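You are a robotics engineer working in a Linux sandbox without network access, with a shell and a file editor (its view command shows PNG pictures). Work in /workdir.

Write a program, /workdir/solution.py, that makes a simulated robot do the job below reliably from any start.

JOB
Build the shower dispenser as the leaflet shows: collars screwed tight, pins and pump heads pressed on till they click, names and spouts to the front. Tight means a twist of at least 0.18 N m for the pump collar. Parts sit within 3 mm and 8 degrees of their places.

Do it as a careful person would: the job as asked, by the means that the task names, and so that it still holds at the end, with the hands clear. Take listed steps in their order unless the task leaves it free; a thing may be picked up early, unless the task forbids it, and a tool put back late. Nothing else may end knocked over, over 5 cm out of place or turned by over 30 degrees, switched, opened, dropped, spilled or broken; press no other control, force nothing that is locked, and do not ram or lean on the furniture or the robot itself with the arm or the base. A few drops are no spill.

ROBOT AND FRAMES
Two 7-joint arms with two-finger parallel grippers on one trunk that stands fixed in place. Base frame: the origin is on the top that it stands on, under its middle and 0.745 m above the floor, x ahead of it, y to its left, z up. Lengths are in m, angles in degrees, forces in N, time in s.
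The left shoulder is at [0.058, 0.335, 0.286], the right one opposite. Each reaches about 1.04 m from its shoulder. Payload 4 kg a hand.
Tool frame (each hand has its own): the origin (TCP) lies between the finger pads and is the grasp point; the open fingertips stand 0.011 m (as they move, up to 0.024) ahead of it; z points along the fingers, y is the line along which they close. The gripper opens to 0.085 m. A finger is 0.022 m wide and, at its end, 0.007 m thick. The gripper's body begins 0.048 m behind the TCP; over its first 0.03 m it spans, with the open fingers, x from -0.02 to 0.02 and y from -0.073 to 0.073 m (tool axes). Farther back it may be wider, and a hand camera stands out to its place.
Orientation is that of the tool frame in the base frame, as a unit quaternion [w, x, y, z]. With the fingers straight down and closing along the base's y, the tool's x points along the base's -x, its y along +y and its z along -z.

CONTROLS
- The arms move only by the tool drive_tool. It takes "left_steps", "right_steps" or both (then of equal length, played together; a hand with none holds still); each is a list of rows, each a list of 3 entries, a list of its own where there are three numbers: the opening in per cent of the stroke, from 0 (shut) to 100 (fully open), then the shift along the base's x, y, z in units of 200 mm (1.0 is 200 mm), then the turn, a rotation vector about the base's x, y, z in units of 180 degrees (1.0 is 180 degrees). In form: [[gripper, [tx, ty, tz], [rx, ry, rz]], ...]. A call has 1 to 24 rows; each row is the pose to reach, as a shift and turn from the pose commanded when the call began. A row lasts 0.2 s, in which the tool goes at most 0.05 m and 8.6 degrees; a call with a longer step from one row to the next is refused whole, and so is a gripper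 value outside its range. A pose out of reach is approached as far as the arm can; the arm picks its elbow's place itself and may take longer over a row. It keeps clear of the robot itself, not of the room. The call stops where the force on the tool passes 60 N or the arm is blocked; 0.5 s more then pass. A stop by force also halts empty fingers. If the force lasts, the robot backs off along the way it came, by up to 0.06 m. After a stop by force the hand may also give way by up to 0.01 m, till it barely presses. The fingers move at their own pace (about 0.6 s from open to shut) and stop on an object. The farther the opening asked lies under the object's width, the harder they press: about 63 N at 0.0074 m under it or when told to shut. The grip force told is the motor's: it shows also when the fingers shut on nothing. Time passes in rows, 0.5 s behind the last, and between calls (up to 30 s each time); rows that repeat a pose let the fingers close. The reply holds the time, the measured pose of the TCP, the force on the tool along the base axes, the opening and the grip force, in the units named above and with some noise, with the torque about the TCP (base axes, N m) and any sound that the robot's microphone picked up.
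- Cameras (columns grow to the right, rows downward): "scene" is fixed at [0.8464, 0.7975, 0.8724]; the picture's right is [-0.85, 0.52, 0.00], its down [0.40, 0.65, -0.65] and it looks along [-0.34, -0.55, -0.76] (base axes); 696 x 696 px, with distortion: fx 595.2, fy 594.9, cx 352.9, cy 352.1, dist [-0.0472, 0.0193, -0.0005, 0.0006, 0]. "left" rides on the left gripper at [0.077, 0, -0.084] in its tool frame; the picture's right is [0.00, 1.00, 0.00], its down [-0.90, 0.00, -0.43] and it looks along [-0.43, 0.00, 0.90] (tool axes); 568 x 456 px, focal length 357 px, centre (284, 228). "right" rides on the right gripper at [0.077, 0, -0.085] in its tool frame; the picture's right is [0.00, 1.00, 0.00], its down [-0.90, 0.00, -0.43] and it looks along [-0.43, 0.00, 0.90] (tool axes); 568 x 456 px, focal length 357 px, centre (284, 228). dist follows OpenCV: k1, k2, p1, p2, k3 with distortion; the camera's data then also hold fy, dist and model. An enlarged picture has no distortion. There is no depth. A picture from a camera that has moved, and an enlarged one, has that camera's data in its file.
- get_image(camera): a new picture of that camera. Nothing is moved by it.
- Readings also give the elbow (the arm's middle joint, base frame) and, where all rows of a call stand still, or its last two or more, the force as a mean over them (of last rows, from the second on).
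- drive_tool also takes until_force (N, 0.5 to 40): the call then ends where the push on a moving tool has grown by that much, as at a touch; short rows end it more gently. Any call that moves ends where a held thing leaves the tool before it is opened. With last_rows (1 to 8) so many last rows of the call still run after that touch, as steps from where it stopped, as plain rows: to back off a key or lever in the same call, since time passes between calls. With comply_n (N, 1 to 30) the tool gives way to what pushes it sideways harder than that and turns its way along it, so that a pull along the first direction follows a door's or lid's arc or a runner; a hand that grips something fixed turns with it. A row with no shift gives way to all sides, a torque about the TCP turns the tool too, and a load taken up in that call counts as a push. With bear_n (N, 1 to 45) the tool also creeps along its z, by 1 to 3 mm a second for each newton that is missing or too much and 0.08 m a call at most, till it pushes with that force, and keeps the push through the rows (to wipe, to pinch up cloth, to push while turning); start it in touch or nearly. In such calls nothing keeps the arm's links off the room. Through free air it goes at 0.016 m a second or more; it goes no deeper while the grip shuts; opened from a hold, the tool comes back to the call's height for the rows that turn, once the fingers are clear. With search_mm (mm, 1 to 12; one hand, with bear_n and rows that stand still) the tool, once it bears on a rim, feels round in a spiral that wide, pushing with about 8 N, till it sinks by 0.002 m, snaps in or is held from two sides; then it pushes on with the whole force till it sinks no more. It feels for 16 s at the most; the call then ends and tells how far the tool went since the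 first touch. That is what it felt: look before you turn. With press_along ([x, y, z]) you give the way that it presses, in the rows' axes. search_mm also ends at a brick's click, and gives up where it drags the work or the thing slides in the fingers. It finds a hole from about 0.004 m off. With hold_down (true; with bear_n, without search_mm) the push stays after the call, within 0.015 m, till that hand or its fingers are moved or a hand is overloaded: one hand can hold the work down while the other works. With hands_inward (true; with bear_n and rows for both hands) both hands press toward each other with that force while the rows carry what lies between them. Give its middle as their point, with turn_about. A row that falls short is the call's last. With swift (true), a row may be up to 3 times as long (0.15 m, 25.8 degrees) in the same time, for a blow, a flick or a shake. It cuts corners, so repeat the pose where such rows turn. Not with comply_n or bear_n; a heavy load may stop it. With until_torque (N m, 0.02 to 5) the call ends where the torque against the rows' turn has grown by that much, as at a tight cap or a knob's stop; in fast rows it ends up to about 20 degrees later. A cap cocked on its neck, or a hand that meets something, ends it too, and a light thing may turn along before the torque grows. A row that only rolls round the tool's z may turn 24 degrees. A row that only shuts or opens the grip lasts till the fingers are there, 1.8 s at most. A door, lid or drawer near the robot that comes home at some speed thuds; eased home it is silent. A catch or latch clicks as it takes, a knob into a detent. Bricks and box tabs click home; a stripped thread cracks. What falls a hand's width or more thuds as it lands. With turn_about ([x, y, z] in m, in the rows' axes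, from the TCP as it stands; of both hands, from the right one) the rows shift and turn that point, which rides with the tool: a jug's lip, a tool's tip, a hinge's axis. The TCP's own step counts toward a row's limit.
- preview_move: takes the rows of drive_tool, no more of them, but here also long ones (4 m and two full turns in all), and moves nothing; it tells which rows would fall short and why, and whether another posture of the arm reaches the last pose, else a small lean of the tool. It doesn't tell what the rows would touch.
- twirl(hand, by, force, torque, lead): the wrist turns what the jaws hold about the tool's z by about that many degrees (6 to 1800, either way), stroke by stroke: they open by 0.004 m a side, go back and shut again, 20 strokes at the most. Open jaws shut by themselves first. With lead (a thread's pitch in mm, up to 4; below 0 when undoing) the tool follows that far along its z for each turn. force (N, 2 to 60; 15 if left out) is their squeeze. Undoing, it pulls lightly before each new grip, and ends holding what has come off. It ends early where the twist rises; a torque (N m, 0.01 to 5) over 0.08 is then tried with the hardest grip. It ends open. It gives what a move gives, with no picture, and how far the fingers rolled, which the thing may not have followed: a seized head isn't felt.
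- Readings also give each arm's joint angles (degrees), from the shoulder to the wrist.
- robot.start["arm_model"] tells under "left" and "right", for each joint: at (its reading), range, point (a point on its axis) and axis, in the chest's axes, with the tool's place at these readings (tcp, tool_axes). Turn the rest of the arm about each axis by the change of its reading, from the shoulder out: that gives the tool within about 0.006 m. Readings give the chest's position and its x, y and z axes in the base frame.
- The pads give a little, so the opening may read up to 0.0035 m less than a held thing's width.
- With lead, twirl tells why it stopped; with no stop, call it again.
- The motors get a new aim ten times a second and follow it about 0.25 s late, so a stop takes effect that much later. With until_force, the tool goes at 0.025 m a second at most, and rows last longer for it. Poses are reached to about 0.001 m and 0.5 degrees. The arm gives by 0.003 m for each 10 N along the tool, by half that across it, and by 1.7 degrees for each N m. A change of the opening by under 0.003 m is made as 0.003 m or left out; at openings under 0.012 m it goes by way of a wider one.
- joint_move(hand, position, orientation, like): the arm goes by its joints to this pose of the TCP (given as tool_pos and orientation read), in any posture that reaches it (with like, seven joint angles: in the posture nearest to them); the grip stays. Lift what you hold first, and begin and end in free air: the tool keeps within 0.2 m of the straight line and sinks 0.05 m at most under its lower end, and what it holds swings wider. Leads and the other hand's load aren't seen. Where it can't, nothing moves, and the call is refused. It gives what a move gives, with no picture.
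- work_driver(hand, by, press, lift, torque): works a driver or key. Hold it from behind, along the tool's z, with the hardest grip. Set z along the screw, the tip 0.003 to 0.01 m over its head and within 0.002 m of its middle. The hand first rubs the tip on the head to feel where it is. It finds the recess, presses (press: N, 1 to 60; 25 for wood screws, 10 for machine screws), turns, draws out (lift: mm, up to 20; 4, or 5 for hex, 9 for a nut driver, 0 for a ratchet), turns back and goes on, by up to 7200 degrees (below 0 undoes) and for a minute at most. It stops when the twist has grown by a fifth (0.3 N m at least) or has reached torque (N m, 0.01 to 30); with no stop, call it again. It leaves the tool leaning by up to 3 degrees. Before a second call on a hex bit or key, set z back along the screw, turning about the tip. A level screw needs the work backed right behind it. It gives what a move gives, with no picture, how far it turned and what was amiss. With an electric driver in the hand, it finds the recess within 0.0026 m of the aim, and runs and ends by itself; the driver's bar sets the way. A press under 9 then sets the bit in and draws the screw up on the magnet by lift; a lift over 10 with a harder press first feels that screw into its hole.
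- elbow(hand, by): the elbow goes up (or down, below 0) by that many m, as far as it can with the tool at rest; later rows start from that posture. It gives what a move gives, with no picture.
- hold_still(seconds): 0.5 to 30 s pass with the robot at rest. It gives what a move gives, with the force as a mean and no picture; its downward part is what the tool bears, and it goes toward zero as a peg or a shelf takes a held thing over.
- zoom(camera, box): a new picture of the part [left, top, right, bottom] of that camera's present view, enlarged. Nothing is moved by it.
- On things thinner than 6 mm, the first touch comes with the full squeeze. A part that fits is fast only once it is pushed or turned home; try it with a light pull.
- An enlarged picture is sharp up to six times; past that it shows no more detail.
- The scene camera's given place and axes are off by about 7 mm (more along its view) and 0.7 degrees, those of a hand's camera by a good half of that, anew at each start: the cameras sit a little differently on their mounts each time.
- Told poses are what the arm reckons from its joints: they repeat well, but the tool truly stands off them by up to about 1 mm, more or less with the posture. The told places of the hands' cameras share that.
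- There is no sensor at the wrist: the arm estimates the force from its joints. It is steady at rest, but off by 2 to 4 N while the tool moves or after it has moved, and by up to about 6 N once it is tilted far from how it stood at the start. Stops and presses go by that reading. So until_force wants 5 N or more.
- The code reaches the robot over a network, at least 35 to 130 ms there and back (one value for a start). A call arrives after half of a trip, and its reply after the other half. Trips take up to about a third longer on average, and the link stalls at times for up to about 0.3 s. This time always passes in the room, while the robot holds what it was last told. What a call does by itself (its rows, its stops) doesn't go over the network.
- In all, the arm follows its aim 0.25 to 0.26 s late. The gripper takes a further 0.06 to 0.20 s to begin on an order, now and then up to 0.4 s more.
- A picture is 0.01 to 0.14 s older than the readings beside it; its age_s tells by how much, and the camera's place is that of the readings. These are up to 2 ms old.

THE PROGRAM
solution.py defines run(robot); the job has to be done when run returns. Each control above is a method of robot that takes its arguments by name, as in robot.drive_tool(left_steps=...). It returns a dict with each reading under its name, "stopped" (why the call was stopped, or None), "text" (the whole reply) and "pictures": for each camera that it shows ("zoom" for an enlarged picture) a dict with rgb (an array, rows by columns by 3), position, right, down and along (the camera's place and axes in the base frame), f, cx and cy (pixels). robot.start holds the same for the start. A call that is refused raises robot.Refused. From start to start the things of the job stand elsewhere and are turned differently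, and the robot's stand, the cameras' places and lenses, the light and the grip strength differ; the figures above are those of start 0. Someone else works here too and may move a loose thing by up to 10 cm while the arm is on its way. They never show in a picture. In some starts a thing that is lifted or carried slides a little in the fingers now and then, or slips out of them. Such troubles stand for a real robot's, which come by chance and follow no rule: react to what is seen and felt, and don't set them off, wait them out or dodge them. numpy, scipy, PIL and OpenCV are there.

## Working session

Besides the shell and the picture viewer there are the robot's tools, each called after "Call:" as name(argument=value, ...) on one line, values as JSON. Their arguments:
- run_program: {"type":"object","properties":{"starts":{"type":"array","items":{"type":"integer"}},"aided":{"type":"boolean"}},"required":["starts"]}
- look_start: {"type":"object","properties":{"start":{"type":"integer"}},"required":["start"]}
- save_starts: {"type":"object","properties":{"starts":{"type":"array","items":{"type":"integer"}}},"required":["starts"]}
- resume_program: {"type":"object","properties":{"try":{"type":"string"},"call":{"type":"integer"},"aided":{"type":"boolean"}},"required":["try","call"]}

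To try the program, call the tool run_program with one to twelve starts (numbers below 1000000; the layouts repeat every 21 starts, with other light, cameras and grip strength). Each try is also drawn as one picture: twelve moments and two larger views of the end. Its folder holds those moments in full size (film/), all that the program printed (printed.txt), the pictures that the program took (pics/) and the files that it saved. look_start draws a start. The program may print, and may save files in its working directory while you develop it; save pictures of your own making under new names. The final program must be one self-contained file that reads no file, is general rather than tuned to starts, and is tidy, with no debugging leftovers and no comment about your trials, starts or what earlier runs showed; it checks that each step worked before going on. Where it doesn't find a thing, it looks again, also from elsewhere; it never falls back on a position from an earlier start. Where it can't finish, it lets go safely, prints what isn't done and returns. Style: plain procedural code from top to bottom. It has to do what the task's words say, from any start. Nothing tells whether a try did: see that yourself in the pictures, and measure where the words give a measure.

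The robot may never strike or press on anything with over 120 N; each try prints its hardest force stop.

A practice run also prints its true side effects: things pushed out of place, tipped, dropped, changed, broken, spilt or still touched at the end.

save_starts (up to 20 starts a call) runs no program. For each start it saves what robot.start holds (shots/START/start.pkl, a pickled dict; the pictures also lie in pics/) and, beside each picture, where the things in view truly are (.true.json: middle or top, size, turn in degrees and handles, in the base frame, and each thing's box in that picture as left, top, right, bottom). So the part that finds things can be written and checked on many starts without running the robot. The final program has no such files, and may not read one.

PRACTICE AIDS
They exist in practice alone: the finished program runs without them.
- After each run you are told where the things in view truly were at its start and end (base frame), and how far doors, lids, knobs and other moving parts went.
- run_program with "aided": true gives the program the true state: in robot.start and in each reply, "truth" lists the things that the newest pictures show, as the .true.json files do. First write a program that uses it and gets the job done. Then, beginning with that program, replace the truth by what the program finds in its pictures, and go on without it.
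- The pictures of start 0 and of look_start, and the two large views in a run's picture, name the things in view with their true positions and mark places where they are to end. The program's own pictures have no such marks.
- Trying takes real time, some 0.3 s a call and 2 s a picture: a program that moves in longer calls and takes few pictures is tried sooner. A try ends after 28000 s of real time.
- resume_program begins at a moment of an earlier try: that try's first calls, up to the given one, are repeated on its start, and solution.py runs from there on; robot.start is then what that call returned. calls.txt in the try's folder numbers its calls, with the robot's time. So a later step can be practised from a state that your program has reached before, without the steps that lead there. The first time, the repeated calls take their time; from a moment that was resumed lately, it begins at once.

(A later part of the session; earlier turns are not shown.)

```bash
cd /workdir; cat dev/p6_look.py
```

```text
# ---------------------------------------------------------------- looking

LENSES = {}
CERTAIN, SURE, LIKELY = 0.8, 0.72, 0.55


def lens(name):
    """A camera's whole view as the camera stands now, without a new picture."""
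    return dict(LENSES[name], told=tool(name) @ MOUNT) if name in HANDS else LENSES[name]


def snap(name, points=None):
    """A new picture without distortion: the part of the view round the points, or all of it."""
    if not STATE['steady']:
        command('hold_still', seconds=0.5)
    whole = lens(name)
    size = np.array(whole['rgb'].shape[1::-1], float)
    middle, half = size / 2, size / 2
    if points is not None:
        pixels = np.clip(project(whole, points), 0, size)
        half = size / 2 * np.clip((np.ptp(pixels, axis=0) / size).max() + 0.04, 1 / 6, 1)
        middle = np.clip((pixels.min(0) + pixels.max(0)) / 2, half, size - half)
    window = np.r_[middle - half, middle + half].round().astype(int).tolist()
    view = as_view(command('zoom', camera=name, box=window)['pictures']['zoom'], name)
    if name in HANDS:
        view['tool'] = frame(tool(name)[:3, 3], view['told'][:3, :3] @ MOUNT[:3, :3].T)
        view.update(told=view['tool'] @ MOUNT, blockers=[(fingers(width(name)), view['tool'])])
    else:
        view['blockers'] = arm_solids('left') + arm_solids('right') + robot_feet()
    if 'mat' in FIXED:
        h, w = view['rgb'].shape[:2]
        pixels = lattice(range(6, w, 12), range(6, h, 12))
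        ground = on_level(view, pixels, MAT_TOP + 1)
        bare = depth_in(MAT['solids'][0], apply(inverse(FIXED['mat'][1]), ground) - [0, 0, 3]) > 0
        view['mat'] = pixels[bare & ~covered(view, ground, standing())]
    return view


def around(body, T, margin=6):
    """The corners of a box round a shape."""
    return apply(T, corners(body, margin))


def correct_eye(view, seen, true):
    """Set a camera's mount right by a thing that it saw at one pose and that truly has another."""
    EYES[view['name']] = inverse(view['told']) @ true @ inverse(seen) @ camera(view)


def calibrate(hand):
    """Find how a hand's camera sits, from where it sees the finger pads at three openings."""
    pairs = []
    for opening in (30, 58, STROKE):
        set_opening(hand, opening)
        shown = pads(width(hand))
        view = snap(hand, around(shown, tool(hand), 5))
        pairs.append((dict(view, blockers=[]), pads(width(hand))))
    T = view['tool']
    shifts = lattice(np.arange(-12, 13), np.arange(-12, 13), np.arange(-12, 13, 2)) @ camera(view)[:3, :3].T
    scores = sum(scan(shot, shown, T, shifts, 0.8) for shot, shown in pairs[1:])
    trials = [fit(pairs, shift(*shifts[k]) @ T, (8, 8, 8, 0.5, 0.5, 0.5), (1.5, 1.2, 1, 0.6, 0.4), prior=T) for k in np.argsort(-scores)[:8]]
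    seen, share, _ = fit(pairs, max(trials, key=lambda t: t[1])[0], (8, 8, 8, 1, 1, 1), (1, 0.7, 0.5, 0.4, 0.3, 0.3, 0.3), prior=T)
    correct_eye(view, seen, T)
    return share > 0.55


def viewpoints(hand, point, distance, leans=(20, 0, 35)):
    """Tool poses from which the hand's camera looks at a point, the easiest to reach first."""
    world, found = obstacles(hand), []
    for lean, yaw in itertools.product(leans, range(0, 360, 30)):
        T = shift(*point) @ turn('z', yaw) @ DOWN @ turn('y', lean) @ inverse(MOUNT @ shift(0, 0, distance))
        q, cost = postures(hand, T)
        if len(q) and clearance(np.vstack([placed(hand_cloud(STROKE)[::3], [T]), arm_cloud(hand, q[0])]), world) > 15:
            if not covered(dict(name=hand, told=T @ MOUNT, blockers=[]), np.array([point]) + [0, 0, 30], [FIXED['leaflet']])[0]:
                found.append((cost[0] + np.abs(q[0] - joints(hand)).max() / 100 + leans.index(lean) * 0.7, T))
    return [T for _, T in sorted(found, key=lambda f: f[0])]


def look_from(point, distance, skip=0, leans=(20, 0, 35)):
    """Bring a hand's camera over a point, passing over the easiest views if told to. Gives the hand, or None."""
    for hand in sorted(HANDS, key=lambda h: abs(np.linalg.norm(ARMS[h]['shoulder'][:2] - point[:2]) - 450) - 150 * (h == STATE['busy'])):
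        poses = viewpoints(hand, point, distance, leans)
        for T in (poses[skip:] + poses[:skip])[:3]:
            if use(hand) and travel(hand, T):
                return hand
    return None


def use(hand):
    """Make a hand the working one, and park the other."""
    STATE['busy'] = hand
    return park(HANDS[hand == 'left'])


def levelled(T):
    return shift(T[0, 3], T[1, 3], MAT_TOP) @ turn('z', heading(T[:, 0]))


def set_base(T):
    WORK[:] = T
    FIXED['base'] = BASE['solids'] + STOPS, T


WORK = np.eye(4)


def find_workplace():
    """Find the mat, the dispenser's base and the leaflet, and set the scene camera right by the base."""
    view = snap('scene')
    score, mat = search(view, MAT, 'mat', shift(0, 0, MAT_TOP), about_z(range(0, 180, 3)), np.array([400.0, 0]), 550)
    if score < 0.5:
        return False
    mat = fit([(view, MAT)], mat, (30, 30, 0, 0, 0, 5), (15, 10, 6, 4, 3))[0]
    near = snap('scene', around(MAT, mat, 0) * [0.6, 0.6, 1] + apply(mat, MAT['core']) * [0.4, 0.4, 0])
    tries = []
    for way in (mat, mat @ shift(*MAT['core']) @ turn('z', 180) @ shift(*-MAT['core'])):
        T = search(near, BASE, 'paper', shift(0, 0, MAT_TOP), about_z(heading(way[:, 0]) + np.arange(-12, 13, 4)), apply(way, BASE['core']), 60)[1]
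        if T is not None:
            T = fit([(near, BASE)], T, (9, 9, 0, 0, 0, 3), (4, 3, 2, 2, 1.5, 1))[0]
            tries.append((agreement(near, BASE, 'paper', T)[0], way, T))
    score, mat, seen = max(tries, key=lambda t: t[0], default=(0, None, None))
    if score < LIKELY:
        return False
    close = snap('scene', around(BASE, seen))
    seen = fit([(close, BASE)], align(close, BASE, seen, 1.2, (-1, 0, 1)), (9, 9, 20, 1, 1, 2), (2, 2, 1.5, 1.2, 1, 0.7, 0.5, 0.5))[0]
    set_base(seen)
    FIXED['mat'] = MAT['solids'], mat
    if not find_leaflet(view):
        return False
    for attempt in range(3):
        hand = look_from(apply(WORK, BASE['core']), 300, 3 * attempt)
        if hand:
            above = snap(hand, around(BASE, WORK, 25))
            T = search(above, BASE, 'paper', shift(0, 0, MAT_TOP), about_z(heading(WORK[:, 0]) + np.arange(-4, 5, 2)), apply(WORK, BASE['core']), 45)[1]
            if T is not None:
                T = align(above, BASE, align(above, BASE, T, 2, (-2, -1, 0, 1, 2)), 0.8, (-0.5, 0, 0.5))
                T = fit([(above, BASE)], T, (9, 9, 2, 0.1, 0.1, 3), (2, 1.5, 1.2, 1, 0.7, 0.5, 0.4))[0]
                if agreement(above, BASE, 'paper', T)[0] > LIKELY:
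                    break
    else:
        return False
    set_base(levelled(T))
    correct_eye(close, seen, WORK)
    mat = shift(*(WORK @ inverse(seen) @ mat)[:2, 3], MAT_TOP) @ turn('z', heading(WORK[:, 0]))
    FIXED['mat'] = MAT['solids'], fit([(view, MAT)], mat, (20, 20, 0, 0, 0, 3), (12, 8, 5, 3, 2))[0]
    return find_leaflet(view)


def find_leaflet(view):
    FIXED.pop('leaflet', None)
    score, T = search(view, LEAFLET, 'paper', LEANING, about_z(heading(WORK[:, 0]) + np.arange(-24, 25, 2)), apply(WORK, [-200, 0, 0]), 140)
    if score < 0.5:
        return False
    FIXED['leaflet'] = [box(-14, 3, -214, 214, -5, 302)], fit([(view, LEAFLET)], T, (20, 20, 0, 0, 0, 5), (10, 7, 5, 4, 3))[0]
    return True


def headings(part, way, step=7.5):
    """The turns about the vertical under which a part that lies in this way looks different."""
    if abs(way['pose'][2, 2]) < 0.99:
        return np.arange(0, 360, step)
    return np.arange(0, 360 / part['turns'], step) if part['turns'] else [0]


def colour_of(part, way):
    return 'wood' if way['by_holder'] else part['colour']


def refine(view, part, way, T, others):
    """Fit a part that lies in the given way to a view, from near its pose. Gives how well it agrees, and the pose."""
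    body, pairs = way['body'], [(view, way['body'])]
    if way is part['anyhow']:
        rough = [(silhouette(view, part['colour']), body)]
        for reach in np.geomspace(part['size'] / 14, 1.2, 4):
            T = fit(rough, T, (5, 5, 6, 6, 6, 6), (reach, reach), others)[0]
        T = fit(pairs, T, (5, 5, 6, 6, 6, 6), (1.2, 0.9, 0.6, 0.4), others)[0]
    else:
        yaws = np.arange(-4, 5) * np.clip(200 / part['size'], 1, 2) if len(headings(part, way)) > 1 else (0,)
        lean = 4 if part['turns'] == 0 and abs(T[2, 2]) < 0.9 else 0.2
        T = fit(pairs, align(view, body, T, max(part['size'] / 220, 0.5), yaws, others), (5, 5, 0.4, lean, lean, 8), (1.6, 1.2, 0.9, 0.6, 0.4), others)[0]
    score, shown = agreement(view, body, colour_of(part, way), T, others)
    return score * ramp(shown, 0.15, 0.62), T


def recognise(part, view, spot, radius):
    """How a part lies that a view shows within radius of a spot: how well it agrees, the way of lying, and the pose."""
    others, best, pixel = standing(part), (0.0, None, None), project(view, spot)
    cloud, step = part_cloud(part), 2.5 if part['turns'] == 2 else 7.5
    for way, level in itertools.product(part['rests'], (MAT_TOP, 0.0)):
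        pose = raised(way['pose'], level)
        centre = on_level(view, pixel, apply(pose, part['core'])[2]) + (apply(pose, way['body']['core']) - apply(pose, part['core']))
        if level in [support(centre + d) for d in radius * lattice(SIDES, SIDES, [0])]:
            score, T = search(view, way['body'], colour_of(part, way), pose, about_z(headings(part, way, step)), centre, radius, others, 120)
            if score > 0.35:
                score, T = refine(view, part, way, T, others)
                score -= 0.04 * (way is not part['rests'][0]) + 0.2 * (level > support(apply(T, part['core'])))
                if score > best[0] and clearance(placed(cloud, [T]), others) > -4:
                    best = score, way, T
    return best


def leanings(part):
    """Turns that bring all the sides of a part to the top that look different."""
    turns = 4 if part['kind'] == 'plate' else part['turns']
    return [turn('y', tilt) @ turn('z', roll) for tilt in range(0, 181, 15)
            for roll in np.linspace(0, 360 / max(turns, 1), int(24 * np.sin(np.radians(tilt)) / turns) + 1 if turns else 1, endpoint=False)]


def refine_anyhow(view, part, T, others):
    """Like refine, for a part that may lie at any slant; it has to rest on something."""
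    score, T = refine(view, part, part['anyhow'], T, others)
    floating = clearance(placed(part_cloud(part, 3 + part['size'] / 60), [T]), others + [TABLE])
    return score - 0.04 - 0.2 * ramp(abs(floating), 5, 20), shift(*unit(T[:3, 3] - camera(view)[:3, 3]) * np.clip(floating, -10, 10)) @ T


def recognise_anyhow(part, view, spot):
    """Like recognise, for a part that lies aslant on an edge or on other things."""
    others, leans = standing(part), np.array(leanings(part))
    starts = [search(view, part['body'], part['colour'], shift(*spot - part['core']), yaw @ leans, spot, 0.25 * part['size'], others, 45)[1]
              for yaw in about_z(range(0, 360, 15))]
    found = [(0.0, None)]
    for _ in range(3):
        found = sorted(found + [refine_anyhow(view, part, T, others) for T in starts if T is not None], key=lambda f: -f[0])
        if not 0.45 < found[0][0] < 0.9:
            break
        leaders = [T for k, (_, T) in enumerate(found) if T is not None and all(gap(T, U)[1] > 5 for _, U in found[:k] if U is not None)][:3]
        starts = [T @ shift(*part['core']) @ turn(axis, 10 * side) @ shift(*-part['core']) for T in leaders for axis in 'xyz' for side in SIDES]
    return found[0][0], None if found[0][1] is None else part['anyhow'], found[0][1]


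def read_label(part, view, T):
    """Of the four poses in which a name plate fills the same room as at T, the one that has its label where the view shows it."""
    eye, options = camera(view)[:3, 3], []
    before = WORK if part['pose'] is None else part['pose']
    for flip in (np.eye(4), turn('z', 180), turn('x', 180), turn('y', 180)):
        U = T @ shift(0, 0, 15) @ flip @ shift(0, 0, -15)
        facing = unit(apply(inverse(U), eye) - [0, 0, 15])[0]
        points = lattice([2.9 * np.sign(facing)], range(-15, 16, 2), LABEL_ROWS + [30 - z for z in LABEL_ROWS])
        pixels = project(view, apply(U, points))
        shown = in_picture(view, pixels) & ~covered(view, apply(U, points), standing(part) + [part['holder']] * bool(part['holder']))
        wrong = np.abs(1 - sample(likeness(view, part['colour']), pixels) - (facing > 0) * (points[:, 2] > 15))
        options.append((ramp(abs(facing), 0.15, 0.35) * np.mean(wrong * shown) + gap(U, before)[1] / 2000, U))
    return min(options, key=lambda option: option[0])[1]


def put_down(part, way, T, view=None):
    """Note that a part lies at T."""
    if way and way['holder'] and (not part['holder'] or way['holder'][0]['edges'] or gap(part['holder'][1], T)[0] < 15):
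        part['holder'] = way['holder'], T
    if part['turns'] == 0 and abs(T[2, 2]) < 0.98:
        level = unit(np.cross([0, 0, 1], T[:3, 2]))
        T = frame(T[:3, 3], np.column_stack([np.cross(level, T[:3, 2]), level, T[:3, 2]]))
    part.update(pose=read_label(part, view, T) if view and part['kind'] == 'plate' else T, rest=way)


def where(part):
    return apply(part['pose'], part['core'])


def candidates(part, way, view, spots):
    """The likeliest poses round the spots for a part that lies in a way, each with a rough score; its known twins are left out."""
    others, turns = standing(part), about_z(headings(part, way))
    twins = [project(view, where(p)) for p in PARTS if p['pose'] is not None and (p['kind'], p['colour']) == (part['kind'], part['colour'])]
    hits = [search(view, way['body'], colour_of(part, way), raised(way['pose'], c[2]), turns, c, TILE / 2, others) for c in spots]
    return [(score, T) for score, T in sorted(hits, key=lambda hit: -hit[0])[:5] if score > 0.42
            and all(np.linalg.norm(on_level(view, twin, apply(T, part['core'])[2]) - apply(T, part['core'])) > 8 for twin in twins)]


def landfall(part, view, point):
    """Where a part that is seen at a point comes to rest, going along the line of sight."""
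    ray, world = unit(point - camera(view)[:3, 3]), standing(part) + [TABLE]
    need = min(part['body']['hi'] - part['body']['lo']) / 2 + 2
    steps = (point + t * ray for t in range(-30, 200, 3))
    return next((p for p in steps if clearance(np.array([[*p, need]]), world) < 0), point)


def seek(part, view, spots, least=SURE, anyhow=False):
    """Search a view for a part round the spots, and make sure of it in an enlarged picture. With anyhow, it may lie at any slant."""
    best, tried, hints = (least, None), [], []
    spots = spots[in_picture(view, project(view, spots), -view['f'] * 80 / camera(view)[2, 3])]
    for way in part['rests']:
        for score, T in candidates(part, way, view, spots) if best[0] < CERTAIN else ():
            core = apply(T, part['core'])
            hints += [(score, core)] * (not way['by_holder'])
            new = best[0] < CERTAIN and all(np.linalg.norm(core - c) > 0.2 * part['size'] for c in tried)
            if new and refine(view, part, way, T, standing(part))[0] > 0.4:
                tried.append(core)
                close = snap(view['name'], around(way['body'], T, 20))
                best = max(best, recognise(part, close, core, min(0.4 * part['size'], 30)) + (close,), key=lambda b: b[0])
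    tried = []
    for _, core in sorted(hints, key=lambda hint: -hint[0]) if anyhow else ():
        core = landfall(part, view, core)
        if best[0] < CERTAIN and len(tried) < 3 and all(np.linalg.norm(core - c) > 0.25 * part['size'] for c in tried):
            tried.append(core)
            close = snap(view['name'], core + (0.4 * part['size'] + 12) * lattice(SIDES, SIDES, SIDES))
            best = max(best, recognise_anyhow(part, close, core) + (close,), key=lambda b: b[0])
    if best[1] is not None:
        put_down(part, *best[1:])
    return best[1] is not None


TILE = 110.0


def tiles(centre, count):
    """Spots on the mat or the table, count of them to each side of a centre."""
    steps = range(-count, count + 1)
    return np.array([[*spot[:2], support(spot)] for spot in centre + TILE * lattice(steps, steps, [0])])


def over_dispenser():
    return apply(WORK, lattice((-20, 90), (-110, 0, 110), [95]))


def regions(anyhow):
    """Spots that cover the mat, and spots that cover the table round it; with anyhow also the top of the dispenser."""
    spots = tiles(WORK[:3, 3], 7)
    outside = -depth_in(MAT['solids'][0], apply(inverse(FIXED['mat'][1]), spots))
    return [spots[outside < 70]] + [over_dispenser()] * anyhow + [spots[(outside >= 70) & (outside < 290)]]


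def survey(parts, anyhow=False):
    """Look for the parts with the scene camera, the big ones first."""
    if park('left') and park('right'):
        view = snap('scene', apply(WORK, lattice((-250, 220), (-560, 420), [0])))
        for spots in regions(anyhow):
            for part in sorted(parts, key=lambda p: -np.prod(p['body']['hi'] - p['body']['lo']) * (1 + 9 * (p['kind'] == 'bottle'))):
                if part['pose'] is None:
                    seek(part, view, spots, SURE, anyhow)
```

```bash
cd /workdir; cat dev/p7_plan.py dev/p9_run.py dev/x0.py
```

```text
# ---------------------------------------------------------------- planning

HOVER = 70.0
LET_GO = 4.5
PAD_SPOTS = ((0, 99, 0), (0, 2.5, 1.5), (7, 4, 1.2), (-7, 4, 1.2), (9.5, 1.3, 3), (-9.5, 1.3, 3))
PARKED_ARM = [rod(55, 0, 720)]
GRASPS = {}
PLANNED = {}


def grasps(part):
    """All the ways to hold a part: the tool's poses and the fingertips' corners in the part's frame, the widths and the costs."""
    if part['kind'] not in GRASPS:
        rows = []
        for (point, line, across, depth), flip, tilt, (aside, deepest, extra) in itertools.product(part['grips'], (0, 180), range(-180, 180, 15), PAD_SPOTS):
            G = shift(*point) @ line @ turn('z', flip) @ DOWN @ turn('y', tilt) @ shift(aside, 0, min(depth, deepest) - fingertip(across))
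            tips = apply(G, lattice((-11, 11), (-across / 2, across / 2), [fingertip(across)]))
            out_of_view = 1.2 * (apply(inverse(G), corners(part['body']))[:, 0].max() > 80)
            rows.append((G, tips, across, extra + out_of_view + np.linalg.norm(point - part['core']) / 25 + across / 30))
        GRASPS[part['kind']] = [np.array(column) for column in zip(*rows)]
    return GRASPS[part['kind']]


def once(function, T, *arguments):
    """Work a thing out for a tool pose only once while a plan is made."""
    key = (function, (T[:3].round(2) + 0.0).tobytes()) + tuple(a for a in arguments if isinstance(a, (str, float)))
    if key not in PLANNED:
        PLANNED[key] = function(T, *arguments)
    return PLANNED[key]


def hand_room(T, across, opening, world):
    """The least room for a hand that comes to T along its fingers and closes there from opening to across."""
    there = np.vstack([hand_cloud(opening), hand_cloud(across + 2)[::2]])
    least = clearance(placed(there, [T]), world, 5.0)
    if least < 0:
        return least
    return min(least, clearance(placed(hand_cloud(opening)[::2], [T @ shift(0, 0, -back) for back in (12, 35, HOVER)]), world, 5.0))


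def way_in(T, across, world):
    """How wide to open for a grasp, and what the lack of room costs; None where there is no room."""
    options = []
    for spare in (16, 10, 6):
        least = hand_room(T, across, across + spare, world)
        if least > 0.35:
            options.append((1.5 / (0.5 + least) + 8 / spare, across + spare))
        if least > 0.9 or least < -6:
            break
    return min(options, default=None)


def release_height(T, across, drop, world):
    """How far over the pose T the hand has room to let go; None where that is more than drop."""
    height = 0.0
    while height <= drop:
        least = hand_room(raised(T, height), across, across + LET_GO, world)
        if least > 0.45:
            return height
        height += max(0.8 - least, 0.7)
    return None


def arm_cost(T, hand, world):
    """What the easiest posture costs in which the arm reaches T and keeps clear."""
    other = [(PARKED_ARM, shift(*ARMS[HANDS[hand == 'left']]['shoulder'][:2], 0))]
    for q, cost in itertools.islice(zip(*postures(hand, T)), 8):
        if clearance(arm_cloud(hand, q), world + other, 1.0) > 0:
            return cost + 0.3 * np.abs(q - joints(hand)).max() / 90
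    return np.inf


def lift_height(part):
    """How far a part has to rise to be out of its holder, or out of the dispenser."""
    if part['rest'] is None:
        return part['entry'] + 15
    return 15 + max([s['hi'][2] - part['body']['lo'][2] for s in part['rest']['holder']] + [10])


def goals_at(part, T, way=None):
    """The poses that leave a part the same as at T; way is how it lies there, None in its place."""
    limits = dict(entry=10, drop=2.0, lean=77) if way else {key: part[key] for key in ('entry', 'drop', 'lean')}
    return [dict(limits, pose=T @ turn('z', yaw), way=way) for yaw in np.arange(0, 360, 360 / (part['turns'] or 12))]


def landing(part, hand, G, across, goal, world):
    """What it costs to put a part that is held by G at a goal, and how high over it to let go."""
    T = goal['pose'] @ G
    height = once(release_height, T, float(across), float(goal['drop']), world)
    if height is None:
        return np.inf, None
    return height / 8 + max(once(arm_cost, raised(T, up), hand, world) for up in (0, goal['entry'] + 35)), height


def mishaps(part, hand, hold):
    """What a grasp costs for being like those that the hand has tried in vain."""
    gaps = [gap(hold, T) for h, T in part['failed'] if h == hand]
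    return sum(8 * max(1 - far / 80 - turned / 60, 0) for far, turned in gaps)


def best_leg(part, T, lift, goals, world, bound=np.inf):
    """The cheapest way, under the bound, to take a part that lies at T to one of the goals; None if there is none."""
    G, tips, across, price = grasps(part)
    upward = T[2, :3] @ G[:, :3, :3]
    usable = np.flatnonzero((upward[:, 2] < -0.22) & (np.abs(upward[:, 1]) < 0.6)
                            & (apply(T, tips)[..., 2].min(1) > support(apply(T, part['core'])) + 0.3))
    ends = np.array([goal['pose'][2, :3] for goal in goals]) @ G[usable, :3, :3]
    leans = [np.degrees(np.arccos(np.clip(-z, -1, 1))) for z in (upward[usable, 2:], ends[..., 2])]
    plain = price[usable, None] + sum(lean / 20 + (lean / 45) ** 2 for lean in leans)
    plain[(leans[1] > goals[0]['lean']) | (np.abs(ends[..., 1]) > 0.15)] = np.inf
    best, with_part = None, world + [(part['body']['solids'], T)]
    for row, column in zip(*np.unravel_index(np.argsort(plain, axis=None), plain.shape)):
        i, goal = usable[row], goals[column]
        if plain[row, column] + 0.8 >= bound:
            break
        hold = T @ G[i]
        opening = once(way_in, hold, float(across[i]), with_part)
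        for hand in HANDS * (opening is not None):
            cost = plain[row, column] + opening[0] + (hand != STATE['busy']) + mishaps(part, hand, hold)
            if cost < bound:
                cost += max(once(arm_cost, pose, hand, world) for pose in (hold, hold @ shift(0, 0, -HOVER), raised(hold, lift)))
            if cost < bound:
                more, height = landing(part, hand, G[i], across[i], goal, world)
                if cost + more < bound:
                    bound = cost + more
                    best = dict(cost=bound, hand=hand, G=G[i], across=across[i], opening=opening[1], goal=goal, height=height)
    return best


def free_spots(world, count=2):
    """Places on the mat that have the most room round them."""
    spots = apply(FIXED['mat'][1], lattice(range(-20, 170, 25), range(-330, 331, 30), [0]))
    things = [thing for thing in world if thing is not FIXED['mat'] and thing is not TABLE]
    worth = np.array([clearance(np.column_stack([p + [[0, 0, 5], [0, 0, 40]], [0, 0]]), things, 95.0) for p in spots])
    worth -= 0.04 * np.linalg.norm(spots - WORK[:3, 3], axis=1)
    chosen = []
    for _ in range(count):
        chosen.append(spots[worth.argmax()])
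        worth[np.linalg.norm(spots - chosen[-1], axis=1) < 130] = -1e3
    return chosen


def stopovers(part, world):
    """Poses on the mat in which a part could be put down on its way, each with its way of lying."""
    cloud, things = part_cloud(part), [thing for thing in world if thing is not FIXED['mat'] and thing is not TABLE]
    for spot, way in itertools.product(free_spots(world), part['rests']):
        if not way['holder']:
            core = apply(way['pose'], part['core'])
            for yaw in headings(part, way)[::4]:
                T = shift(*spot) @ turn('z', yaw + heading(WORK[:, 0])) @ shift(-core[0], -core[1], 0) @ way['pose']
                points = placed(cloud, [T])
                if clearance(points, things) > 6 and all(support(p) for p in points[::40, :3]):
                    yield T, way


def plan(part, earlier=None):
    """The next leg of a part's way: straight to its place, or else to a stopover from which it can go on.

    The stopover of an earlier plan is kept while it serves.
    """
    PLANNED.clear()
    world, home, lift = surroundings(part), goals_at(part, WORK @ part['place']), lift_height(part)
    if earlier and earlier['goal']['way']:
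        best = best_leg(part, part['pose'], lift, goals_at(part, earlier['goal']['pose'], earlier['goal']['way']), world, earlier['cost'] + 3)
        if best:
            return best
    best = best_leg(part, part['pose'], lift, home, world)
    bound = best['cost'] - 8 if best else np.inf
    for T, way in stopovers(part, world) if bound > 8 else ():
        first = best_leg(part, part['pose'], lift, goals_at(part, T, way), world, bound - 3)
        if first:
            second = best_leg(part, T, 25, home, world, min(bound - first['cost'], 30))
            cost = first['cost'] + (second['cost'] if second else 40 + angle(T[:3, 2], [0, 0, 1]) / 3)
            if cost < bound:
                best, bound = first, cost - 1.2
    return best
# ---------------------------------------------------------------- the job

def seated(part):
    """Whether a part sits in its place, or as far in as it goes before it is pressed or screwed home."""
    aside, high = np.linalg.norm(offset(part)[:2]), offset(part)[2]
    return aside < 2.7 and askew(part) < 6 and high < 2.7 + (part['rests_at'] + 6) * bool(part['rests_at']) * (not part['fast'])


def bring(part):
    """Take a part one leg of its way. Gives the hand if that has put it into the dispenser."""
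    leg = come_over(part)
    if leg is None:
        raise RuntimeError('no way was found to take the ' + part['name'])
    if not take(part, leg):
        return None
    if not put(part, leg):
        hand = leg['hand']
        if holding(part, leg):
            glide(hand, raised(ARMS[hand]['aim'], 25 - tool(hand)[2, 3]), 4, until_force=6)
            let_go(part, leg)
        lose(part, tool(hand)[:3, 3])
        return None
    return None if leg['goal']['way'] else leg['hand']


def fit_part(part):
    """Bring a part to its place, fasten it and check it. Tells whether it is done."""
    for _ in range(10):
        hand = bring(part)
        if not hand:
            continue
        seen = part['kind'] == 'collar' or measure(part, hand)
        for _ in range(3):
            if seen and seated(part) and part['rests_at'] and not part['fast']:
                (press if part['clicks'] else tighten)(part)
                seen = measure(part, STATE['busy'])
        if seen and seated(part) and (part['fast'] or not part['rests_at']):
            return True
        if part['fast']:
            return False
    return False


def get_ready(robot):
    """Raise the arms, set the cameras right and find the dispenser and the parts. Tells whether that worked."""
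    STATE.update(robot=robot, reply=robot.start, steady=False, busy='left', clicks=0)
    read_arms(robot.start)
    LENSES.update({name: as_view(picture, name) for name, picture in robot.start['pictures'].items()})
    PARTS[:] = kit()
    for hand in HANDS:
        glide(hand, raised(tool(hand), 430 - tool(hand)[2, 3]))
    for hand in HANDS:
        park(hand)
        calibrate(hand)
    if not find_workplace():
        return False
    survey(PARTS)
    for part in PARTS:
        if part['pose'] is None:
            find(part)
    tubes = [dict(new_part('empty tube', 'tube', 'wood'), done=True) for part in PARTS if part['kind'] == 'pin' and not part['holder']]
    PARTS.extend(tubes)
    survey(tubes)
    return True


def run(robot):
    try:
        if get_ready(robot):
            for part in PARTS:
                part['done'] = part['done'] or fit_part(part)
                if not part['done']:
                    break
    except (robot.Refused, RuntimeError) as trouble:
        print('Stopped:', trouble)
    for hand in HANDS:
        park(hand)
    missing = [part['name'] for part in PARTS if not part['done']]
    print('Not done: ' + ', '.join(missing) if missing else 'The dispenser is built.')
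import pickle as _pk,time as _tm,sys as _sys,traceback as _tb
import warnings;warnings.filterwarnings('ignore')
np.set_printoptions(precision=2,suppress=True,linewidth=170)
_LOG=open('log.txt','w');_TXT=open('texts.txt','w');_N=dict(calls=0,pic=0,depth=0)
def six(T): return np.r_[T[:3,3],Rotation.from_matrix(T[:3,:3]).as_euler('xyz',degrees=True)]
def log(*a): print('%4d %6.1f'%(_N['calls'],STATE['reply']['time_s']),' '*_N['depth'],*a,file=_LOG,flush=True)
def _s(v):
    if isinstance(v,dict) and 'by_holder' in v: return 'way%d'%[i for k in KINDS.values() for i,w in enumerate(k['rests']) if w is v][0]
    if isinstance(v,dict) and 'across' in v: return 'leg'
    if isinstance(v,dict): return v.get('name') or ('{'+','.join('%s:%s'%(k,_s(x)) for k,x in v.items() if k not in('body','holder','solids'))+'}' if 'P' not in v else 'body')
    if isinstance(v,np.ndarray) and v.shape==(4,4): return 'W'+str(six(inverse(WORK)@v).round(1))
    if isinstance(v,np.ndarray) and v.size>12: return 'arr%s'%(v.shape,)
    if isinstance(v,list) and len(v)>5: return 'list'
    if isinstance(v,(tuple,list)): return '('+','.join(_s(x) for x in v[:6])+')'
    if isinstance(v,float): return '%.2f'%v
    return str(v)
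def _trace(name):
    f=globals()[name]
    def g(*a,**k):
        t=_tm.process_time();_N['depth']+=1
        try: r=f(*a,**k)
        finally: _N['depth']-=1
        log(name,' '.join(_s(x) for x in a),'->',_s(r),'cpu%.1f'%(_tm.process_time()-t));return r
    globals()[name]=g
_command=command
def _track(old,new,name):
    h=STATE['busy'];Tn=tool(h);To=_N.get('tool',Tn);_N['tool']=Tn;w=width(h)
    for t in new:
        c=np.array(t['centre'])*1000;same=[o for o in old if o['name']==t['name']]
        if not same or any(np.linalg.norm(np.array(o['centre'])*1000-c)<1.8 and abs(o['tilt']-t['tilt'])<3 for o in same): continue
        gone=[o for o in same if not any(n['name']==t['name'] and np.linalg.norm(np.array(o['centre'])-n['centre'])<.0018 and abs(o['tilt']-n['tilt'])<3 for n in new)]
        if not gone: continue
        o=min(gone,key=lambda o:np.linalg.norm(np.array(o['centre'])*1000-c));b=np.array(o['centre'])*1000
        rel=apply(inverse(Tn),c)-apply(inverse(To),b)
        if np.linalg.norm(rel)<2 and np.linalg.norm(Tn[:3,3]-c)<100: continue
        if name=='zoom' and np.linalg.norm(b-c)>110: continue
        log('MOVED',name,t['name'],apply(inverse(WORK),b).round(),'->',apply(inverse(WORK),c).round(),'tilt',o['tilt'],t['tilt'],'yaw',o['yaw'],t['yaw'],'in tool',rel.round(),'dist %.0f'%np.linalg.norm(Tn[:3,3]-c))
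def command(name,**k):
    _N['calls']+=1
    try: r=_command(name,**k)
    except STATE['robot'].Refused as e: log('REFUSED',name,e);raise
    extra={a:b for a,b in r.items() if not a.startswith(('left_','right_','chest')) and a not in('text','pictures','time_s','truth') and b}
    h=STATE['busy']
    if name not in('zoom',): print(_N['calls'],name,{a:b for a,b in k.items() if 'steps' not in a},r['text'],file=_TXT,flush=True)
    extra={a:(b[:110] if isinstance(b,str) else b) for a,b in extra.items() if 'joints allow' not in a and 'so far' not in a and not a.startswith('stopped in')}
    if extra and name!='zoom': log('##',name,extra,r[h+'_ft_force'],r[h+'_gripper_width'],r[h+'_gripper_force'])
    if r.get('truth'): _track(_N.get('truth') or [],r['truth'],name);_N['truth']=r['truth']
    return r
_snap=snap
def snap(*a):
    v=_snap(*a);_N['pic']+=1;v['id']=_N['pic']
    _pk.dump(dict(view={k:x for k,x in v.items() if k not in('soft','rgb','like')},jpg=cv2.imencode('.jpg',v['rgb'],[1,96,cv2.IMWRITE_JPEG_SAMPLING_FACTOR,cv2.IMWRITE_JPEG_SAMPLING_FACTOR_444])[1],call=_N['calls'],truth=_N.get('truth'),state=_state(),reply={k:x for k,x in STATE['reply'].items() if k!='pictures'}),open('v%03d.pkl'%v['id'],'wb'))
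    log('snap',v['name'],'#%d'%v['id'],'f%.0f'%v['f']);return v
def _state():
    return dict(EYES=dict(EYES),FIXED=dict(FIXED),WORK=WORK.copy(),ARMS={h:dict(a) for h,a in ARMS.items()},busy=STATE['busy'],LENSES={n:dict(l,rgb=l['rgb'].shape,soft=None) for n,l in LENSES.items()},parts=[dict({k:x for k,x in p.items() if k not in KINDS[p['kind']] and k not in('rest','onto')},rest=None if p['rest'] is None else [i for i,w in enumerate(p['rests']) if w is p['rest']]) for p in PARTS])
_N['truth']=None
def _parts():
    for p in PARTS: log(p['name'],_s(p['pose']),[i for i,w in enumerate(p['rests']) if w is p['rest']],p['done'])

def restore(robot,blob):
    import base64,zlib
    s=_pk.loads(zlib.decompress(base64.b64decode(blob)))
    EYES.update(s['EYES']);FIXED.update(s['FIXED']);WORK[:]=s['WORK'];set_base(WORK.copy());ARMS.update(s['ARMS']);STATE.update(robot=robot,reply=robot.start,busy=s['busy'],steady=False,clicks=0)
    LENSES.update({n:dict(l,rgb=np.zeros(l['rgb'],'u1')) for n,l in s['LENSES'].items()});_N['calls']=s['call']
    PARTS[:]=kit();PARTS.extend(new_part('tube','tube','wood') for _ in s['parts'][len(PARTS):])
    for p,q in zip(PARTS,s['parts']): p.update({k:x for k,x in q.items() if k!='place'},rest=None if not q['rest'] else p['rests'][q['rest'][0]])
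def P(name): return [p for p in PARTS if p['name'].startswith(name)][0]
def feel(h,tag=''):
    r=STATE['reply'];log('feel',tag,six(inverse(WORK)@tool(h))[:3],'aim',six(inverse(WORK)@ARMS[h]['aim'])[:3],r[h+'_ft_force'],r[h+'_moment'],r[h+'_gripper_width'],r[h+'_gripper_force'])
for _n in 'calibrate travel look_from find_workplace recognise recognise_anyhow seek survey inspect find take put look_in_hand choose_goal feel_round push_home press tighten come_upright get_ready'.split(): _trace(_n)
_plan=plan
def plan(p,e=None):
    t=_tm.process_time();l=_plan(p,e)
    log('plan',p['name'],l and (l['hand'],'%.1f'%l['cost'],l['opening'],_s(p['pose']@l['G']),_s(l['goal']['pose']@l['G']),'%.1f'%l['height'],bool(l['goal']['way'])),'cpu%.1f'%(_tm.process_time()-t));return l
_sb=sight_base
def sight_base(*a):
    W=WORK.copy();_sb(*a);log('base',six(inverse(W)@WORK).round(1))
_fp=fit_part
def fit_part(p):
    if p is PARTS[0]: log(six(WORK),six(EYES['left']),six(EYES['right']));_parts()
    log('=====',p['name']);r=_fp(p);log('done' if r else 'FAILED',p['name'],_s(p['pose']));return r
_TR=dict(bottle='refill bottle',plate='name plate',pump='dosing pump',bar='locking bar',trough='drip trough',grid='drip grid',collar='pump collar',head='pump head')
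_seen=set()
def _truth():
    for t in _N.get('truth') or []:
        c=np.array(t['centre'])*1000;mine=[p for p in PARTS if _TR.get(p['kind'])==t['name']]
        d=[np.linalg.norm(apply(p['pose'] if p['pose'] is not None else tool(STATE['busy'])@p['grip'],(p['body']['lo']+p['body']['hi'])/2)-c) for p in mine if p['pose'] is not None or p['grip'] is not None]
        key=(t['name'],tuple((c/8).round()))
        if min(d,default=99)>8 and key not in _seen and _N.get('ready'): _seen.add(key);log('TRUTH unknown',t['name'],apply(inverse(WORK),c).round(),t['yaw'],t['tilt'],'off %.0f'%min(d,default=99))
_snap2=snap
def snap(*a):
    v=_snap2(*a);_truth();return v
_gr=get_ready
def get_ready(r):
    x=_gr(r);_N['ready']=1;return x
_run=run
def run(robot):
    try: _run(robot)
    except Exception: log(_tb.format_exc());raise
    finally: log('END cpu',_tm.process_time())
    snap('scene',around(BASE,WORK,30))
```

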